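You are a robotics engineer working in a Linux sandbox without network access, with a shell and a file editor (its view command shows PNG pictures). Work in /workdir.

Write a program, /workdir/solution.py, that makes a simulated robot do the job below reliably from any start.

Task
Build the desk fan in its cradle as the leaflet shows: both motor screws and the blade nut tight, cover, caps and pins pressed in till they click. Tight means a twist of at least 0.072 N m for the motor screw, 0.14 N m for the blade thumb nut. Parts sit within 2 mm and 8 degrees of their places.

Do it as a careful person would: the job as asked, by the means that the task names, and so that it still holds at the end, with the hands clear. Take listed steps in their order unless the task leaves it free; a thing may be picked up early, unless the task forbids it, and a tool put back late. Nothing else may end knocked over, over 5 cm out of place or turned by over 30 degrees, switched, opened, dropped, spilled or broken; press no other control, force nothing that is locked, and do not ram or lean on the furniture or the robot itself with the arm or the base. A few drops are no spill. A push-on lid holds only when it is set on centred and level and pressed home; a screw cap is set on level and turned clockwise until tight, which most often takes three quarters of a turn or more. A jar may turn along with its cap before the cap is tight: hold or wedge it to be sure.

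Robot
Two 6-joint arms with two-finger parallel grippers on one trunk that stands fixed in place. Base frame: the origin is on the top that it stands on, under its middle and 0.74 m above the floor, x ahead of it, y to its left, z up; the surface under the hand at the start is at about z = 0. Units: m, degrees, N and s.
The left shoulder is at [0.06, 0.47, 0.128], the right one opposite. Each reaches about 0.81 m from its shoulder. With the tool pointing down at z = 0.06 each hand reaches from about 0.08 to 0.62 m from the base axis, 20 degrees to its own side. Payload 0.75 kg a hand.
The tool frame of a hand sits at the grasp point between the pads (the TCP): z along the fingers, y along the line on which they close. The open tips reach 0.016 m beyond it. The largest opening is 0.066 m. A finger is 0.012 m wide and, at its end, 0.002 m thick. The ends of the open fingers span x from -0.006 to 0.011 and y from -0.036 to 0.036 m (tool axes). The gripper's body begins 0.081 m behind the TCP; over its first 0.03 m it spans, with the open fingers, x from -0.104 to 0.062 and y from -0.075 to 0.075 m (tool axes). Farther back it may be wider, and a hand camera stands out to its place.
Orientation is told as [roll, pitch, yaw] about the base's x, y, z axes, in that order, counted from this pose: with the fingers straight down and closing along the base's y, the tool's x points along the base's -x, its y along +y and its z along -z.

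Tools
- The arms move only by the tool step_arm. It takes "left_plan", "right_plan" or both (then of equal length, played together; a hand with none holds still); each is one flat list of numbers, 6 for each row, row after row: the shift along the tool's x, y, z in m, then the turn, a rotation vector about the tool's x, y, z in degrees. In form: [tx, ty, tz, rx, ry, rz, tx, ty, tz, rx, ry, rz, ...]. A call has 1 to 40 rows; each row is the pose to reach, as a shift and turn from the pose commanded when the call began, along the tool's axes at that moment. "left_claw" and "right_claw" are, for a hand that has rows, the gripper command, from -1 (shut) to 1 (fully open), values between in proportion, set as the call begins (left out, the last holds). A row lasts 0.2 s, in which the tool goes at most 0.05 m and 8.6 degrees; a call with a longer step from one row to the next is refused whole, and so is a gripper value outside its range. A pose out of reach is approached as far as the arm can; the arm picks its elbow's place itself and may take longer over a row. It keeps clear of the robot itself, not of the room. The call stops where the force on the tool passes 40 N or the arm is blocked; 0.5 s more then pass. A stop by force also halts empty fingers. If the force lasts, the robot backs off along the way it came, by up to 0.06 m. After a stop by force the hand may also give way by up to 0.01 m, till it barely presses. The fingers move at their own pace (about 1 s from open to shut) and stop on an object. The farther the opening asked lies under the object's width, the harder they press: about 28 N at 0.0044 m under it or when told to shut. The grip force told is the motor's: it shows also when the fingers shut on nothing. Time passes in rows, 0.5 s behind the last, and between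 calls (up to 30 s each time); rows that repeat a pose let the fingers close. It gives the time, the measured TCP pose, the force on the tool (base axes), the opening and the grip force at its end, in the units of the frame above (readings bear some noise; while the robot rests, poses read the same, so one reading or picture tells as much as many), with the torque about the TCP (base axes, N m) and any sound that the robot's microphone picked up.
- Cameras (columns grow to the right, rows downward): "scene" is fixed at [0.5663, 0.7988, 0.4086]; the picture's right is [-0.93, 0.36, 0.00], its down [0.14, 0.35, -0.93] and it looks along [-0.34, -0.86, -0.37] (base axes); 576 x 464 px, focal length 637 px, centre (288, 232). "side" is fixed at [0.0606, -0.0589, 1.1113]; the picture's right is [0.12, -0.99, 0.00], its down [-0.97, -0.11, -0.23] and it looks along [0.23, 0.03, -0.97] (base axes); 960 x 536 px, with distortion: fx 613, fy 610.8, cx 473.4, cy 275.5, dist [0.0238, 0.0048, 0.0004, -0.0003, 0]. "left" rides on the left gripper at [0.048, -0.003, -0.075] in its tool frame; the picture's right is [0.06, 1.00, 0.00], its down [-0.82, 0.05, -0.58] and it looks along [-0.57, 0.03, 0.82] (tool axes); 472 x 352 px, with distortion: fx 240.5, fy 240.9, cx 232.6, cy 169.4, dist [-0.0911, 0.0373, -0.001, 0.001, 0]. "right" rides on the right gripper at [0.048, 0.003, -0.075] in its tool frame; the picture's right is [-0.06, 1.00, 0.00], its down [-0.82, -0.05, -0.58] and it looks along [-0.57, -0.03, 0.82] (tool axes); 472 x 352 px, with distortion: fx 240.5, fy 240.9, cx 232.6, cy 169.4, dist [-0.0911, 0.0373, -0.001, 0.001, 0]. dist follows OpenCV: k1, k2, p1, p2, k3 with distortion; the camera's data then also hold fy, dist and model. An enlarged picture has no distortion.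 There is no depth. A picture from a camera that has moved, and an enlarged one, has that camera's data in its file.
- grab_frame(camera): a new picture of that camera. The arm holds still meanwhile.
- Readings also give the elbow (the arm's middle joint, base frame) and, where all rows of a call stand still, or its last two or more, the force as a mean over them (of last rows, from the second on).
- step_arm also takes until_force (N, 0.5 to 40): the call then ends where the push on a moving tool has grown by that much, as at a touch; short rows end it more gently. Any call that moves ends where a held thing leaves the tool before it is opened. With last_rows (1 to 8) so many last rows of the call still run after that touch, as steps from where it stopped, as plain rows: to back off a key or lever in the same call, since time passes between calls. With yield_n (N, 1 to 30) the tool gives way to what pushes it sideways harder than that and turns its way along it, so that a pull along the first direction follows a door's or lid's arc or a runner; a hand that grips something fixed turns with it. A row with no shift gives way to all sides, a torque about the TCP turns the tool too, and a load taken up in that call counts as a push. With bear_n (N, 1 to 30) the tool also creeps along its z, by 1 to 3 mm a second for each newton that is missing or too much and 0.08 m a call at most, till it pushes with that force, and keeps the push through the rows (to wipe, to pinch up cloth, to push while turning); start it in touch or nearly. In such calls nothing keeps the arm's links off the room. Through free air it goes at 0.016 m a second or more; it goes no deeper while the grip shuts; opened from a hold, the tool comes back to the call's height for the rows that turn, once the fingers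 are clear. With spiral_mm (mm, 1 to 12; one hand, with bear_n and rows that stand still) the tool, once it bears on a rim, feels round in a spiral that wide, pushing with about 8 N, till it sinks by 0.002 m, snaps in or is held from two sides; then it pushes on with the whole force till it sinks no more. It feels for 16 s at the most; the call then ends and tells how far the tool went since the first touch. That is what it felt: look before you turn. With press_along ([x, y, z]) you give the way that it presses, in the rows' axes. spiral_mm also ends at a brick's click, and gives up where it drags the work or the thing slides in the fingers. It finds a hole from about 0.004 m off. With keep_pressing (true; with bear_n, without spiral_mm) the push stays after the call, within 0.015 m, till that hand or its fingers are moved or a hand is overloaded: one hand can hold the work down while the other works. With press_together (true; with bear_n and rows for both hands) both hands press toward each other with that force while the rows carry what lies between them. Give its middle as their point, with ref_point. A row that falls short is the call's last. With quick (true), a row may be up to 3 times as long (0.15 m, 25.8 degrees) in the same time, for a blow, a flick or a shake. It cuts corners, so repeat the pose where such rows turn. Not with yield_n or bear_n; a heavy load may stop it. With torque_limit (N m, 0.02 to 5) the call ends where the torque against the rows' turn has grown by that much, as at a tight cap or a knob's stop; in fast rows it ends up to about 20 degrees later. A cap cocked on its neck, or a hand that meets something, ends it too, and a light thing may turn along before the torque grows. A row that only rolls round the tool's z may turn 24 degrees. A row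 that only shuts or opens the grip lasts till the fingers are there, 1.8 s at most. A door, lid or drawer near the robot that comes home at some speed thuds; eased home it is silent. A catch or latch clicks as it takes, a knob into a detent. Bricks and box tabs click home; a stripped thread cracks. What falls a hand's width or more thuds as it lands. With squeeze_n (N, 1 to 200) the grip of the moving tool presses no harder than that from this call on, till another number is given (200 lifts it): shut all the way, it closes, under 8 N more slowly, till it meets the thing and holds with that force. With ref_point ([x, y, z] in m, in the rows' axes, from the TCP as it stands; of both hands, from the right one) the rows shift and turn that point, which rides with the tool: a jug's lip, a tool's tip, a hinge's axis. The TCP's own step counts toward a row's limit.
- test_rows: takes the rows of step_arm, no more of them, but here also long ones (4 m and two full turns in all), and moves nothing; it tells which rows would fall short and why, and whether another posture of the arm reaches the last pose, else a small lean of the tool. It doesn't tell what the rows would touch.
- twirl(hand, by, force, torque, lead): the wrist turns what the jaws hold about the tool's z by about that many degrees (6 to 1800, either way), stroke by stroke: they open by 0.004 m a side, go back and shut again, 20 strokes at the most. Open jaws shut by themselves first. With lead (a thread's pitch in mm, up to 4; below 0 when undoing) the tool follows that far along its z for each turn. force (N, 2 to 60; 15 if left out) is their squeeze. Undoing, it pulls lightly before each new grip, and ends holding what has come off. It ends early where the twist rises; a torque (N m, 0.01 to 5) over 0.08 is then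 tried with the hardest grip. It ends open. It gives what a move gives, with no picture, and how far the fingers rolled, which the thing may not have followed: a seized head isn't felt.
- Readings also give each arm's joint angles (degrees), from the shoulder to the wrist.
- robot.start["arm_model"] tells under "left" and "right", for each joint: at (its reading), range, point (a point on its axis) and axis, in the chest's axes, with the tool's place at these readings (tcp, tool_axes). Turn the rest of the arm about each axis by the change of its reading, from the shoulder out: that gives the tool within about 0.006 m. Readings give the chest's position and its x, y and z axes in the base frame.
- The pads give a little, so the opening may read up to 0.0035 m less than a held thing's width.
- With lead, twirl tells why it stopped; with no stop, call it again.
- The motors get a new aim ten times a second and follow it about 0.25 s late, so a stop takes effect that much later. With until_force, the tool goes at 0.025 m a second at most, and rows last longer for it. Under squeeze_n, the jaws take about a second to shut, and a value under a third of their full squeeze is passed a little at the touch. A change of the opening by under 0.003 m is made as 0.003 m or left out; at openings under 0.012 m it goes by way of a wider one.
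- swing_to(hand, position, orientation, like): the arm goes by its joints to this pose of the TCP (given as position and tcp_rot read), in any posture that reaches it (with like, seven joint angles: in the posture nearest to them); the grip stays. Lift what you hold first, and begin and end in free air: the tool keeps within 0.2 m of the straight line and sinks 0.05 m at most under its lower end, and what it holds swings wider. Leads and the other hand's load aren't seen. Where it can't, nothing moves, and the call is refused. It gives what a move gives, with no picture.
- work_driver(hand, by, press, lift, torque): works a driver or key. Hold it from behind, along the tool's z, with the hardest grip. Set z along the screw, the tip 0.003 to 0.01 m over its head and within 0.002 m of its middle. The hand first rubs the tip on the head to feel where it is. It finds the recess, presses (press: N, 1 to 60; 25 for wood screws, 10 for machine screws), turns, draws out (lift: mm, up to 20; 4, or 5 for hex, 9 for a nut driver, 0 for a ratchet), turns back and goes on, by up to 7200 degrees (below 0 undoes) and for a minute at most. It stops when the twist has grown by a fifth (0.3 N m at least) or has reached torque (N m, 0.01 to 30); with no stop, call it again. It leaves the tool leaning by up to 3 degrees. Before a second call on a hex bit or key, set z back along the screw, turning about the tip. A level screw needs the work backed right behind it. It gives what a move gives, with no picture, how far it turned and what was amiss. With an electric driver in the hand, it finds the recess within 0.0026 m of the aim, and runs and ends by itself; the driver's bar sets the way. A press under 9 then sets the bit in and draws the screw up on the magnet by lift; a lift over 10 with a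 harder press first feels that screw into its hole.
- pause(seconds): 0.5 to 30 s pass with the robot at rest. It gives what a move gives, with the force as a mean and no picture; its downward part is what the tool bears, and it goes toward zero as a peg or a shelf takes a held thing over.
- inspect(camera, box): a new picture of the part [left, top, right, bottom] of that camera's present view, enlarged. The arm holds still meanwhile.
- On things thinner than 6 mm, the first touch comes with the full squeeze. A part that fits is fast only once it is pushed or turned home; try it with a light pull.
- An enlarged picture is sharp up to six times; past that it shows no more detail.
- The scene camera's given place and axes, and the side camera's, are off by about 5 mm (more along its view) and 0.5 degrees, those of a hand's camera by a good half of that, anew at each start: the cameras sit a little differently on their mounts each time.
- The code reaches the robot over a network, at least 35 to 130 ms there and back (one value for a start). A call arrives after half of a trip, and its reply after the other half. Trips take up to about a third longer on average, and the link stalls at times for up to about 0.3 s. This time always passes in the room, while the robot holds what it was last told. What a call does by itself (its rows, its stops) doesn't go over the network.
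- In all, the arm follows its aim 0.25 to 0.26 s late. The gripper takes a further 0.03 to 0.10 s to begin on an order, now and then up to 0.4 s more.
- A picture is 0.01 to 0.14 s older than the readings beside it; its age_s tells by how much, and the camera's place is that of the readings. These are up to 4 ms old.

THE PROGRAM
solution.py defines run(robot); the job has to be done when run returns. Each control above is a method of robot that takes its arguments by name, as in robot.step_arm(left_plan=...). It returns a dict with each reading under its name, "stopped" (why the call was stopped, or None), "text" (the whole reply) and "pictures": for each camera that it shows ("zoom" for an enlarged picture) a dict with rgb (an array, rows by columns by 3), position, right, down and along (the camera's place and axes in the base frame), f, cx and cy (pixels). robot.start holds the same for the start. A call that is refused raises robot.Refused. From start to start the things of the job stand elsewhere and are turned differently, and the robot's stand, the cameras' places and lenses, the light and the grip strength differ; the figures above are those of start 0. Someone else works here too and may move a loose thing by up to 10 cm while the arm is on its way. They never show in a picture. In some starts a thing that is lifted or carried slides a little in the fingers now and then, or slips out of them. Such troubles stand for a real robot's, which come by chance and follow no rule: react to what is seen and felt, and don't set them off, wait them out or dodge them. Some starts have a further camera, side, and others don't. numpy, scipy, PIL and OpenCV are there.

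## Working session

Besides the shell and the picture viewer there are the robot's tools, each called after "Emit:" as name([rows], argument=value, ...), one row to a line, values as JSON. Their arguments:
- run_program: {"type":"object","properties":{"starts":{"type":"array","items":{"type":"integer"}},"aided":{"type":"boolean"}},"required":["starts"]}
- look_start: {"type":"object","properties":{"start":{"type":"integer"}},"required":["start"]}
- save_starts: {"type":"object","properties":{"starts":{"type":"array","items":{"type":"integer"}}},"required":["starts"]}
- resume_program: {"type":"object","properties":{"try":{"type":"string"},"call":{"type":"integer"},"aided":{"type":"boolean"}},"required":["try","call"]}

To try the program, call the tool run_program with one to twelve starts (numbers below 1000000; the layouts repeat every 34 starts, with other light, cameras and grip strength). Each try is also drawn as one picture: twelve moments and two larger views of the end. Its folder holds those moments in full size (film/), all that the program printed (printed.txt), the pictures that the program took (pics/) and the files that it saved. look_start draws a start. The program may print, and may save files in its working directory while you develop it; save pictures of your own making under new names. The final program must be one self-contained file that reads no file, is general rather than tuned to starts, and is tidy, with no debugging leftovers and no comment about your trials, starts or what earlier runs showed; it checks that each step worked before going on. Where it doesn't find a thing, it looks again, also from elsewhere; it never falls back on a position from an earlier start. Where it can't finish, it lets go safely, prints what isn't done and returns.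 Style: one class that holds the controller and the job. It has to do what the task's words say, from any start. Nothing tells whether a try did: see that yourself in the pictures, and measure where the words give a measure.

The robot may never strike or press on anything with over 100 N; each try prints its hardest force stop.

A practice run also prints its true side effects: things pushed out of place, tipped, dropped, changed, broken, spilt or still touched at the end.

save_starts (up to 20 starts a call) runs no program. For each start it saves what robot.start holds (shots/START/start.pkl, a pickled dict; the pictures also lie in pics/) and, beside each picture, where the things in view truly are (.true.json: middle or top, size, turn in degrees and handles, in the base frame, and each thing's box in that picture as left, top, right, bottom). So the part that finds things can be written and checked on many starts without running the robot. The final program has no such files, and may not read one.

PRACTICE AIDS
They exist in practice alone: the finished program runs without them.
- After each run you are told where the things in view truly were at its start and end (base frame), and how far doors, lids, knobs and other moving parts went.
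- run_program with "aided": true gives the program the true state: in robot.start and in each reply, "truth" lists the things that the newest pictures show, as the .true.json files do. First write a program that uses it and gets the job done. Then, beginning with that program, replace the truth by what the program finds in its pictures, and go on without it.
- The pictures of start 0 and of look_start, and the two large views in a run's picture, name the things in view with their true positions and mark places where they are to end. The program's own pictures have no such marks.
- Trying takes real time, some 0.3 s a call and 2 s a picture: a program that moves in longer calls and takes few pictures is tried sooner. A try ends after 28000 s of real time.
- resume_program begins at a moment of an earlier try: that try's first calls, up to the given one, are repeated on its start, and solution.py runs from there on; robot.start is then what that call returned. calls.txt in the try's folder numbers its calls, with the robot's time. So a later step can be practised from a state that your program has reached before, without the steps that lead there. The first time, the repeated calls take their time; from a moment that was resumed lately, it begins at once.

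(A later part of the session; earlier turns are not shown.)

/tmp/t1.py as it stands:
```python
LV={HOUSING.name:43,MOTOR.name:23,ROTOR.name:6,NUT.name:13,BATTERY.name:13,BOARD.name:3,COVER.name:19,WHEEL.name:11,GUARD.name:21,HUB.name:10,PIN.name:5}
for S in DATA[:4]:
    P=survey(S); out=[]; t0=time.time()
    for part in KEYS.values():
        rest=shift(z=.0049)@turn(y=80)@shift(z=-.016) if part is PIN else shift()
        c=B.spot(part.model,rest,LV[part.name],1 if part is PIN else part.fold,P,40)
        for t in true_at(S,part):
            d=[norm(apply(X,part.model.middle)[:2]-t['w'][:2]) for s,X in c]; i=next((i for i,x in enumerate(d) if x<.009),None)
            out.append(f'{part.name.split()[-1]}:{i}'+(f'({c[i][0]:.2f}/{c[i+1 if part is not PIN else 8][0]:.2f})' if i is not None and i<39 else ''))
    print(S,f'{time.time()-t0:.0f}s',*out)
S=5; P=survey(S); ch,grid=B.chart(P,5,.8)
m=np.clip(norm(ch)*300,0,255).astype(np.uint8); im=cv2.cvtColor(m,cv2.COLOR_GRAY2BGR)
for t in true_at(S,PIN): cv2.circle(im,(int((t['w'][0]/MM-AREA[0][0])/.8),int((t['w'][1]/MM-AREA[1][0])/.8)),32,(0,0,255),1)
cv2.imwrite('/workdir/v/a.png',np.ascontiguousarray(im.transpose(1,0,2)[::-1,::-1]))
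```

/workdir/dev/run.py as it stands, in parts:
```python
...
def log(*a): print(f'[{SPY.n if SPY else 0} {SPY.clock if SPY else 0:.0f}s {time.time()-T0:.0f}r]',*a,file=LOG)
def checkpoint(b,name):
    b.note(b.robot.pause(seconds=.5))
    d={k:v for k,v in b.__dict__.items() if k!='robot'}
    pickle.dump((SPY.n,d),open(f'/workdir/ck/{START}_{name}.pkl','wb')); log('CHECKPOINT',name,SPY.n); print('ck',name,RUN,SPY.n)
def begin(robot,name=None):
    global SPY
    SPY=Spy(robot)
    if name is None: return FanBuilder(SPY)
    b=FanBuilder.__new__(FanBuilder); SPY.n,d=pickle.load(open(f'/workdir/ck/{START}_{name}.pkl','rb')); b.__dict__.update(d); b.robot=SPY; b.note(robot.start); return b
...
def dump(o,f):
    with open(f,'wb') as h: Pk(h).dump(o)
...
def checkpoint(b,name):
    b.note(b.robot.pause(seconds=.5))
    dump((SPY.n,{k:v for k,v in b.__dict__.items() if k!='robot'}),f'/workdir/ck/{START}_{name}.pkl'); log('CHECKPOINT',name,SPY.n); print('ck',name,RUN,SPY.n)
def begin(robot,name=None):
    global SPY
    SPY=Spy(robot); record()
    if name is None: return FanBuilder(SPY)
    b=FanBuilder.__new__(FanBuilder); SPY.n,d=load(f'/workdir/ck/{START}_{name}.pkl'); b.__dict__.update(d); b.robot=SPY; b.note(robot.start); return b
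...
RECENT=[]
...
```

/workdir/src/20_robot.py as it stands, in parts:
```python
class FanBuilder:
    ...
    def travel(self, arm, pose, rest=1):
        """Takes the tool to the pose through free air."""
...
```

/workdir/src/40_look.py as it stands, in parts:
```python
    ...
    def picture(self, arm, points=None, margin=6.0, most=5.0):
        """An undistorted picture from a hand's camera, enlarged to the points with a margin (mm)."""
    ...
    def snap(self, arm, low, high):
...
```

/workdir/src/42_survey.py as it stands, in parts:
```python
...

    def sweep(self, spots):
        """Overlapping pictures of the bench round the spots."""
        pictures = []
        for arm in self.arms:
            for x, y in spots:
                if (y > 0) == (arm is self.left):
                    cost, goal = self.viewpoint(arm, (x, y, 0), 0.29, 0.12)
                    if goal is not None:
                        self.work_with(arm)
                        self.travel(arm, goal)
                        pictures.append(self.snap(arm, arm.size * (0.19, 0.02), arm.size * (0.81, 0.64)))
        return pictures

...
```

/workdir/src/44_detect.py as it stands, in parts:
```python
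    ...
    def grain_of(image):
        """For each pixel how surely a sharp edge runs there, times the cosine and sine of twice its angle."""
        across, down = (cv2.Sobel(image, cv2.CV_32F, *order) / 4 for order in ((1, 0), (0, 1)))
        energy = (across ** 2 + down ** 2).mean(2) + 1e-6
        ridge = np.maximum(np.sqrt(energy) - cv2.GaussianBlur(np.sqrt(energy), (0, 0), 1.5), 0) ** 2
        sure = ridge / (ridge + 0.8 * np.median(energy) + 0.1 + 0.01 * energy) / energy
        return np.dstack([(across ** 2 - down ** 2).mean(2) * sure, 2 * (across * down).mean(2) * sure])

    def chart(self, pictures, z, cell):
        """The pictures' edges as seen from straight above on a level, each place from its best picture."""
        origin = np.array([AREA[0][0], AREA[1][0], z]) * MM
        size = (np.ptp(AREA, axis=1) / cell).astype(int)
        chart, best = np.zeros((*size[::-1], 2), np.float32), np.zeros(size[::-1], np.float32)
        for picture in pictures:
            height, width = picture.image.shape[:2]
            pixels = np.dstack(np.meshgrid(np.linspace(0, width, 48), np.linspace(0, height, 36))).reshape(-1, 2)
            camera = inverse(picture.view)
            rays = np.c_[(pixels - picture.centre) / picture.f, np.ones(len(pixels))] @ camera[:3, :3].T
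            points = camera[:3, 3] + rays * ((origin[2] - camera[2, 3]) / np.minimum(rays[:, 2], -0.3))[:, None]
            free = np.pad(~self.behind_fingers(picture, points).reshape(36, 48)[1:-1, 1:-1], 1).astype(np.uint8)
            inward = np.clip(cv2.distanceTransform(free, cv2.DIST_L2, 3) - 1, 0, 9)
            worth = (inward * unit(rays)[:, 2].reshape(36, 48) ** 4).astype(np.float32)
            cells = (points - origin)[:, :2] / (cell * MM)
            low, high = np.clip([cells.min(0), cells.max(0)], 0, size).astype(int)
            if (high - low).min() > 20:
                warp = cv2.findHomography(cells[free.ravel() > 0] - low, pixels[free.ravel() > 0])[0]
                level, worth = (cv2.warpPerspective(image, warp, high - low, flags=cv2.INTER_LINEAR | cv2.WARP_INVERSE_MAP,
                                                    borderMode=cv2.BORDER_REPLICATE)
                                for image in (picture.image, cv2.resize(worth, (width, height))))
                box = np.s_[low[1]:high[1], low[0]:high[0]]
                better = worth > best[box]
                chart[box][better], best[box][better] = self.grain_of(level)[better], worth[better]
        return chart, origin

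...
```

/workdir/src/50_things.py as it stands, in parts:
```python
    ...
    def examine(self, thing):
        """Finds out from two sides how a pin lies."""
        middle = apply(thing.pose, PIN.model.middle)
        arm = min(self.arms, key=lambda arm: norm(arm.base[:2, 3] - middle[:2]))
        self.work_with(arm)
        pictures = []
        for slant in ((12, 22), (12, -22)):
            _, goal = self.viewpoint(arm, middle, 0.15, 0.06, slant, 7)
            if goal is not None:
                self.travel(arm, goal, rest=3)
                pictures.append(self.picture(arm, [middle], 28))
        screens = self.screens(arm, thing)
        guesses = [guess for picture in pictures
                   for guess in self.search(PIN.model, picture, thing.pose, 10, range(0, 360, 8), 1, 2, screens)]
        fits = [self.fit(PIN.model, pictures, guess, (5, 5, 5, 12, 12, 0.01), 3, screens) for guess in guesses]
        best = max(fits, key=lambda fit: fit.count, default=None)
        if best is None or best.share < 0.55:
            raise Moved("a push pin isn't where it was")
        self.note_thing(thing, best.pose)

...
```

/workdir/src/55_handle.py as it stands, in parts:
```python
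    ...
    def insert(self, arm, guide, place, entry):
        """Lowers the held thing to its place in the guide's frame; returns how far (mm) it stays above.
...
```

```bash
cd /workdir; python3 - <<'E'
p='/workdir/src/42_survey.py'; s=open(p).read()
s=s.replace('''                        self.travel(arm, goal)
                        pictures.append(self.snap(arm, arm.size * (0.19, 0.02), arm.size * (0.81, 0.64)))
''','''                        self.travel(arm, goal, rest=3)
                        pictures.append(self.panorama(arm))
''')
s=s.replace('''    def sweep(self''','''    def panorama(self, arm):
        """Four enlarged pictures of what lies beyond the fingers, joined into one."""
        tiles = [self.snap(arm, arm.size * corner, arm.size * np.add(corner, 0.35))
                 for corner in itertools.product((0.18, 0.47), (0.02, 0.31))]
        whole, size = SimpleNamespace(**vars(tiles[-1])), np.array(tiles[0].image.shape[1::-1])
        rays = np.array([(np.array([(0, 0), size]) - tile.centre) / tile.f for tile in tiles])
        low, high = np.sort(rays[:, 0], 0)[1], np.sort(rays[:, 1], 0)[-2]
        whole.centre, total = -low * whole.f, 0
        fade = np.outer(*(np.minimum(np.arange(n), np.arange(n)[::-1]) + 0.01 for n in size[::-1])).astype(np.float32)
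        for tile in tiles:
            scale = whole.f / tile.f
            layers = np.dstack([tile.image * fade[..., None], fade])
            total = total + cv2.warpAffine(layers, np.c_[np.eye(2) * scale, whole.centre - tile.centre * scale],
                                           ((high - low) * whole.f).astype(int))
        whole.image = total[..., :3] / np.maximum(total[..., 3:], 1e-6)
        return whole

    def sweep(self''')
open(p,'w').write(s)
E
cat > solution.py <<'E'
import sys; sys.path.insert(0,'/workdir/dev')
from run import *
import run as R
def pack(p):
    q=SimpleNamespace(**p.__dict__); q.image=np.clip(p.image+.5,0,255).astype(np.uint8); q.fits={}; return q
@guarded
def run(robot):
    b=begin(robot,'cal'); S=R.START
    P=b.sweep(SPOTS); log('swept',len(P)); pickle.dump([pack(p) for p in P],open(f'/workdir/data/sv{S}.pkl','wb'))
    checkpoint(b,'swept'); RECENT.clear()
E
```

```text
(no output)
```

Emit:
resume_program(try="050_start6", call=77, aided=false)

```text
start 6: the program ran to its end; ended at 280 s after 118 calls; force stops 0; side effects: none; picture: runs/051_start6/film.png
truly, at the start (base frame, m): desk fan housing middle [0.254, 0.204, 0.024], turned 21.0 degrees; eared motor middle [0.475, 0.242, 0.023], turned -55.0 degrees; fan rotor middle [0.552, -0.421, 0.005], turned 166.0 degrees; battery pack middle [0.518, 0.38, 0.009], turned -119.0 degrees; speed board middle [0.403, -0.409, 0.014], turned -91.0 degrees; front guard middle [0.335, -0.299, 0.014], turned 0.0 degrees; motor screw middle [0.45, 0.055, 0.03], turned 0.0 degrees; motor screw middle [0.45, 0.015, 0.03], turned 0.0 degrees; push pin middle [0.546, -0.361, 0.005], turned -104.0 degrees; push pin middle [0.266, -0.107, 0.013], turned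 -55.0 degrees; push pin middle [0.51, -0.306, 0.005], turned -153.0 degrees; push pin middle [0.48, 0.066, 0.007], turned 68.0 degrees; blade thumb nut middle [0.598, 0.221, 0.007], turned -79.0 degrees; battery cover middle [0.233, -0.463, 0.01], turned 126.0 degrees; speed wheel cap middle [0.444, -0.285, 0.007], turned -173.0 degrees; hub cap middle [0.12, -0.175, 0.005], turned 153.0 degrees
truly, at the end (base frame, m): desk fan housing middle [0.254, 0.204, 0.024], turned 21.0 degrees; eared motor middle [0.475, 0.242, 0.023], turned -55.0 degrees; fan rotor middle [0.552, -0.421, 0.005], turned 166.0 degrees; battery pack middle [0.518, 0.38, 0.009], turned -119.0 degrees; speed board middle [0.403, -0.409, 0.014], turned -91.0 degrees; front guard middle [0.335, -0.299, 0.014], turned 0.0 degrees; motor screw middle [0.45, 0.055, 0.03], turned 0.0 degrees; push pin middle [0.546, -0.361, 0.005], turned -104.0 degrees; push pin middle [0.266, -0.107, 0.013], turned -55.0 degrees; push pin middle [0.51, -0.306, 0.005], turned -153.0 degrees; push pin middle [0.48, 0.066, 0.007], turned 68.0 degrees; blade thumb nut middle [0.598, 0.221, 0.007], turned -79.0 degrees; battery cover middle [0.233, -0.463, 0.01], turned 126.0 degrees; speed wheel cap middle [0.444, -0.285, 0.007], turned -173.0 degrees; hub cap middle [0.12, -0.175, 0.005], turned 153.0 degrees; electric cross screwdriver middle [0.312, 0.379, 0.159], turned 0.0 degrees
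ck swept 051_start6 195
```

Emit:
resume_program(try="050_start21", call=77, aided=false)

```text
start 21: the program ran to its end; ended at 281 s after 119 calls; force stops 0; side effects: none; picture: runs/052_start21/film.png
truly, at the start (base frame, m): desk fan housing middle [0.149, 0.233, 0.024], turned -81.0 degrees; eared motor middle [0.483, 0.202, 0.023], turned 179.0 degrees; fan rotor middle [0.51, -0.417, 0.005], turned 157.0 degrees; battery pack middle [0.552, 0.329, 0.009], turned -9.0 degrees; speed board middle [0.322, -0.554, 0.014], turned 82.0 degrees; front guard middle [0.294, -0.256, 0.014], turned -93.0 degrees; motor screw middle [0.45, 0.055, 0.03], turned 0.0 degrees; motor screw middle [0.45, 0.015, 0.03], turned 0.0 degrees; push pin middle [0.458, -0.28, 0.005], turned 144.0 degrees; push pin middle [0.44, 0.144, 0.005], turned 153.0 degrees; push pin middle [0.377, 0.028, 0.013], turned -164.0 degrees; push pin middle [0.419, 0.027, 0.016], turned 116.0 degrees; blade thumb nut middle [0.342, 0.142, 0.007], turned -166.0 degrees; battery cover middle [0.302, -0.411, 0.01], turned 9.0 degrees; speed wheel cap middle [0.142, -0.34, 0.007], turned -87.0 degrees; hub cap middle [0.21, -0.493, 0.005], turned -158.0 degrees
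truly, at the end (base frame, m): desk fan housing middle [0.149, 0.233, 0.024], turned -81.0 degrees; eared motor middle [0.483, 0.202, 0.023], turned 179.0 degrees; fan rotor middle [0.51, -0.417, 0.005], turned 157.0 degrees; battery pack middle [0.552, 0.329, 0.009], turned -9.0 degrees; speed board middle [0.322, -0.554, 0.014], turned 82.0 degrees; front guard middle [0.294, -0.256, 0.014], turned -93.0 degrees; motor screw middle [0.45, 0.055, 0.03], turned 0.0 degrees; motor screw middle [0.45, 0.015, 0.03], turned 0.0 degrees; push pin middle [0.458, -0.28, 0.005], turned 144.0 degrees; push pin middle [0.44, 0.144, 0.005], turned 153.0 degrees; push pin middle [0.377, 0.028, 0.013], turned -164.0 degrees; push pin middle [0.419, 0.027, 0.016], turned 116.0 degrees; blade thumb nut middle [0.342, 0.142, 0.007], turned -166.0 degrees; battery cover middle [0.302, -0.411, 0.01], turned 9.0 degrees; speed wheel cap middle [0.142, -0.34, 0.007], turned -87.0 degrees; hub cap middle [0.21, -0.493, 0.005], turned -158.0 degrees
ck swept 052_start21 196
```

Emit:
resume_program(try="050_start10", call=77, aided=false)

```text
start 10: the program ran to its end; ended at 298 s after 119 calls; force stops 0; side effects: none; picture: runs/053_start10/film.png
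truly, at the start (base frame, m): desk fan housing middle [0.111, 0.178, 0.024], turned 55.0 degrees; eared motor middle [0.297, 0.148, 0.023], turned 138.0 degrees; fan rotor middle [0.567, -0.328, 0.005], turned 7.0 degrees; battery pack middle [0.492, 0.356, 0.009], turned 68.0 degrees; speed board middle [0.445, -0.206, 0.014], turned 27.0 degrees; front guard middle [0.249, -0.258, 0.014], turned 151.0 degrees; motor screw middle [0.45, 0.055, 0.03], turned 0.0 degrees; push pin middle [0.276, -0.092, 0.013], turned -21.0 degrees; push pin middle [0.453, -0.124, 0.011], turned 138.0 degrees; push pin middle [0.482, -0.378, 0.005], turned -120.0 degrees; push pin middle [0.388, -0.19, 0.005], turned 133.0 degrees; blade thumb nut middle [0.397, 0.255, 0.007], turned 118.0 degrees; battery cover middle [0.306, -0.412, 0.01], turned -4.0 degrees; speed wheel cap middle [0.437, -0.565, 0.007], turned -23.0 degrees; hub cap middle [0.188, -0.44, 0.005], turned 81.0 degrees; electric cross screwdriver middle [0.314, 0.383, 0.159], turned -9.0 degrees
truly, at the end (base frame, m): desk fan housing middle [0.111, 0.178, 0.024], turned 55.0 degrees; eared motor middle [0.297, 0.148, 0.023], turned 138.0 degrees; fan rotor middle [0.567, -0.328, 0.005], turned 7.0 degrees; battery pack middle [0.492, 0.356, 0.009], turned 68.0 degrees; speed board middle [0.445, -0.206, 0.014], turned 27.0 degrees; front guard middle [0.249, -0.258, 0.014], turned 151.0 degrees; motor screw middle [0.45, 0.055, 0.03], turned 0.0 degrees; push pin middle [0.276, -0.092, 0.013], turned -21.0 degrees; push pin middle [0.453, -0.124, 0.011], turned 138.0 degrees; push pin middle [0.482, -0.378, 0.005], turned -120.0 degrees; push pin middle [0.388, -0.19, 0.005], turned 133.0 degrees; blade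 thumb nut middle [0.397, 0.255, 0.007], turned 118.0 degrees; battery cover middle [0.306, -0.412, 0.01], turned -4.0 degrees; speed wheel cap middle [0.437, -0.565, 0.007], turned -23.0 degrees; hub cap middle [0.188, -0.44, 0.005], turned 81.0 degrees; electric cross screwdriver middle [0.314, 0.383, 0.159], turned -9.0 degrees
truly, parts that move: way bar (green end pushed in: it drives in; red: o slides from -5 (shut) to 5 (open) mm: 5 at the start, 5 to 5 on the way, 5 at the end
ck swept 053_start10 196
```

```bash
cd /workdir; dev/lg 3; python3 - <<'E'
p='/workdir/src/44_detect.py'; s=open(p).read()
s=s.replace('''            cells = (points - origin)[:, :2] / (cell * MM)
''','''            cells = (points - origin)[:, :2] / (cell * MM)
''')
a=s.index("                level, worth = (cv2.warp"); c=s.index("                box = np.s_")
s=s[:a]+'''                fine = max(int(round(cell * MM * picture.f / camera[2, 3] * 0.7)), 1)
                finer = np.array([[1, 0, (1 - fine) / 2], [0, 1, (1 - fine) / 2], [0, 0, fine]])
                level = cv2.warpPerspective(picture.image, warp @ finer, (high - low) * fine, flags=LOOKUP,
                                            borderMode=cv2.BORDER_REPLICATE)
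                edges = cv2.resize(self.grain_of(level), high - low, interpolation=cv2.INTER_AREA) * fine
                worth = cv2.warpPerspective(cv2.resize(worth, (width, height)), warp, high - low, flags=LOOKUP)
'''+s[c:]
s=s.replace("self.grain_of(level)[better]","edges[better]").replace("LOOKUP","cv2.INTER_LINEAR | cv2.WARP_INVERSE_MAP")
open(p,'w').write(s)
E
sed -i 's/for S in DATA\[:4\]/for S in (6,21,10)/; s/^S=5; P/S=6; P/' /tmp/t1.py; dev/py < /tmp/t1.py
```

```text
[195 296s 115r] swept 23
[196 298s 116r] CHECKPOINT swept 196
6 29s housing:0(0.65/0.52) motor:0(0.63/0.34) rotor:0(0.57/0.16) nut:0(0.51/0.41) battery:19(0.41/0.41) board:0(0.48/0.43) cover:0(0.71/0.48) cap:0(0.52/0.50) guard:0(0.78/0.45) pin:None pin:0(0.35/0.27) pin:None pin:None cap:0(0.59/0.31)
21 29s housing:0(0.74/0.63) motor:0(0.64/0.31) rotor:0(0.59/0.19) nut:0(0.44/0.42) battery:4(0.53/0.49) board:0(0.50/0.40) cover:0(0.78/0.53) cap:0(0.53/0.48) guard:0(0.77/0.59) pin:None pin:None pin:0(0.36/0.26) pin:None cap:0(0.61/0.31)
10 30s housing:0(0.77/0.62) motor:0(0.54/0.52) rotor:0(0.58/0.18) nut:0(0.51/0.41) battery:18(0.43/0.42) board:0(0.45/0.42) cover:0(0.73/0.61) cap:0(0.55/0.46) guard:0(0.71/0.50) pin:25(0.25/0.28) pin:6(0.28/0.28) pin:None pin:None cap:0(0.59/0.30)
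```

```bash
cd /workdir; wc -l src/*.py dev/*
```

```text
    136 src/00_head.py
     70 src/10_models.py
    140 src/12_parts.py
     50 src/15_tables.py
    261 src/20_robot.py
    178 src/30_vision.py
    108 src/40_look.py
     58 src/42_survey.py
     69 src/44_detect.py
     93 src/50_things.py
    155 src/55_handle.py
     16 src/60_job.py
      0 dev/__pycache__
     15 dev/_t.py
      2 dev/lg
     69 dev/lib.py
      8 dev/mark.py
     31 dev/meas.py
     13 dev/mont.py
     60 dev/off.py
    101 dev/ol.py
     20 dev/plot.py
      3 dev/py
    119 dev/run.py
      8 dev/see.py
     11 dev/truths.py
   1794 total
```

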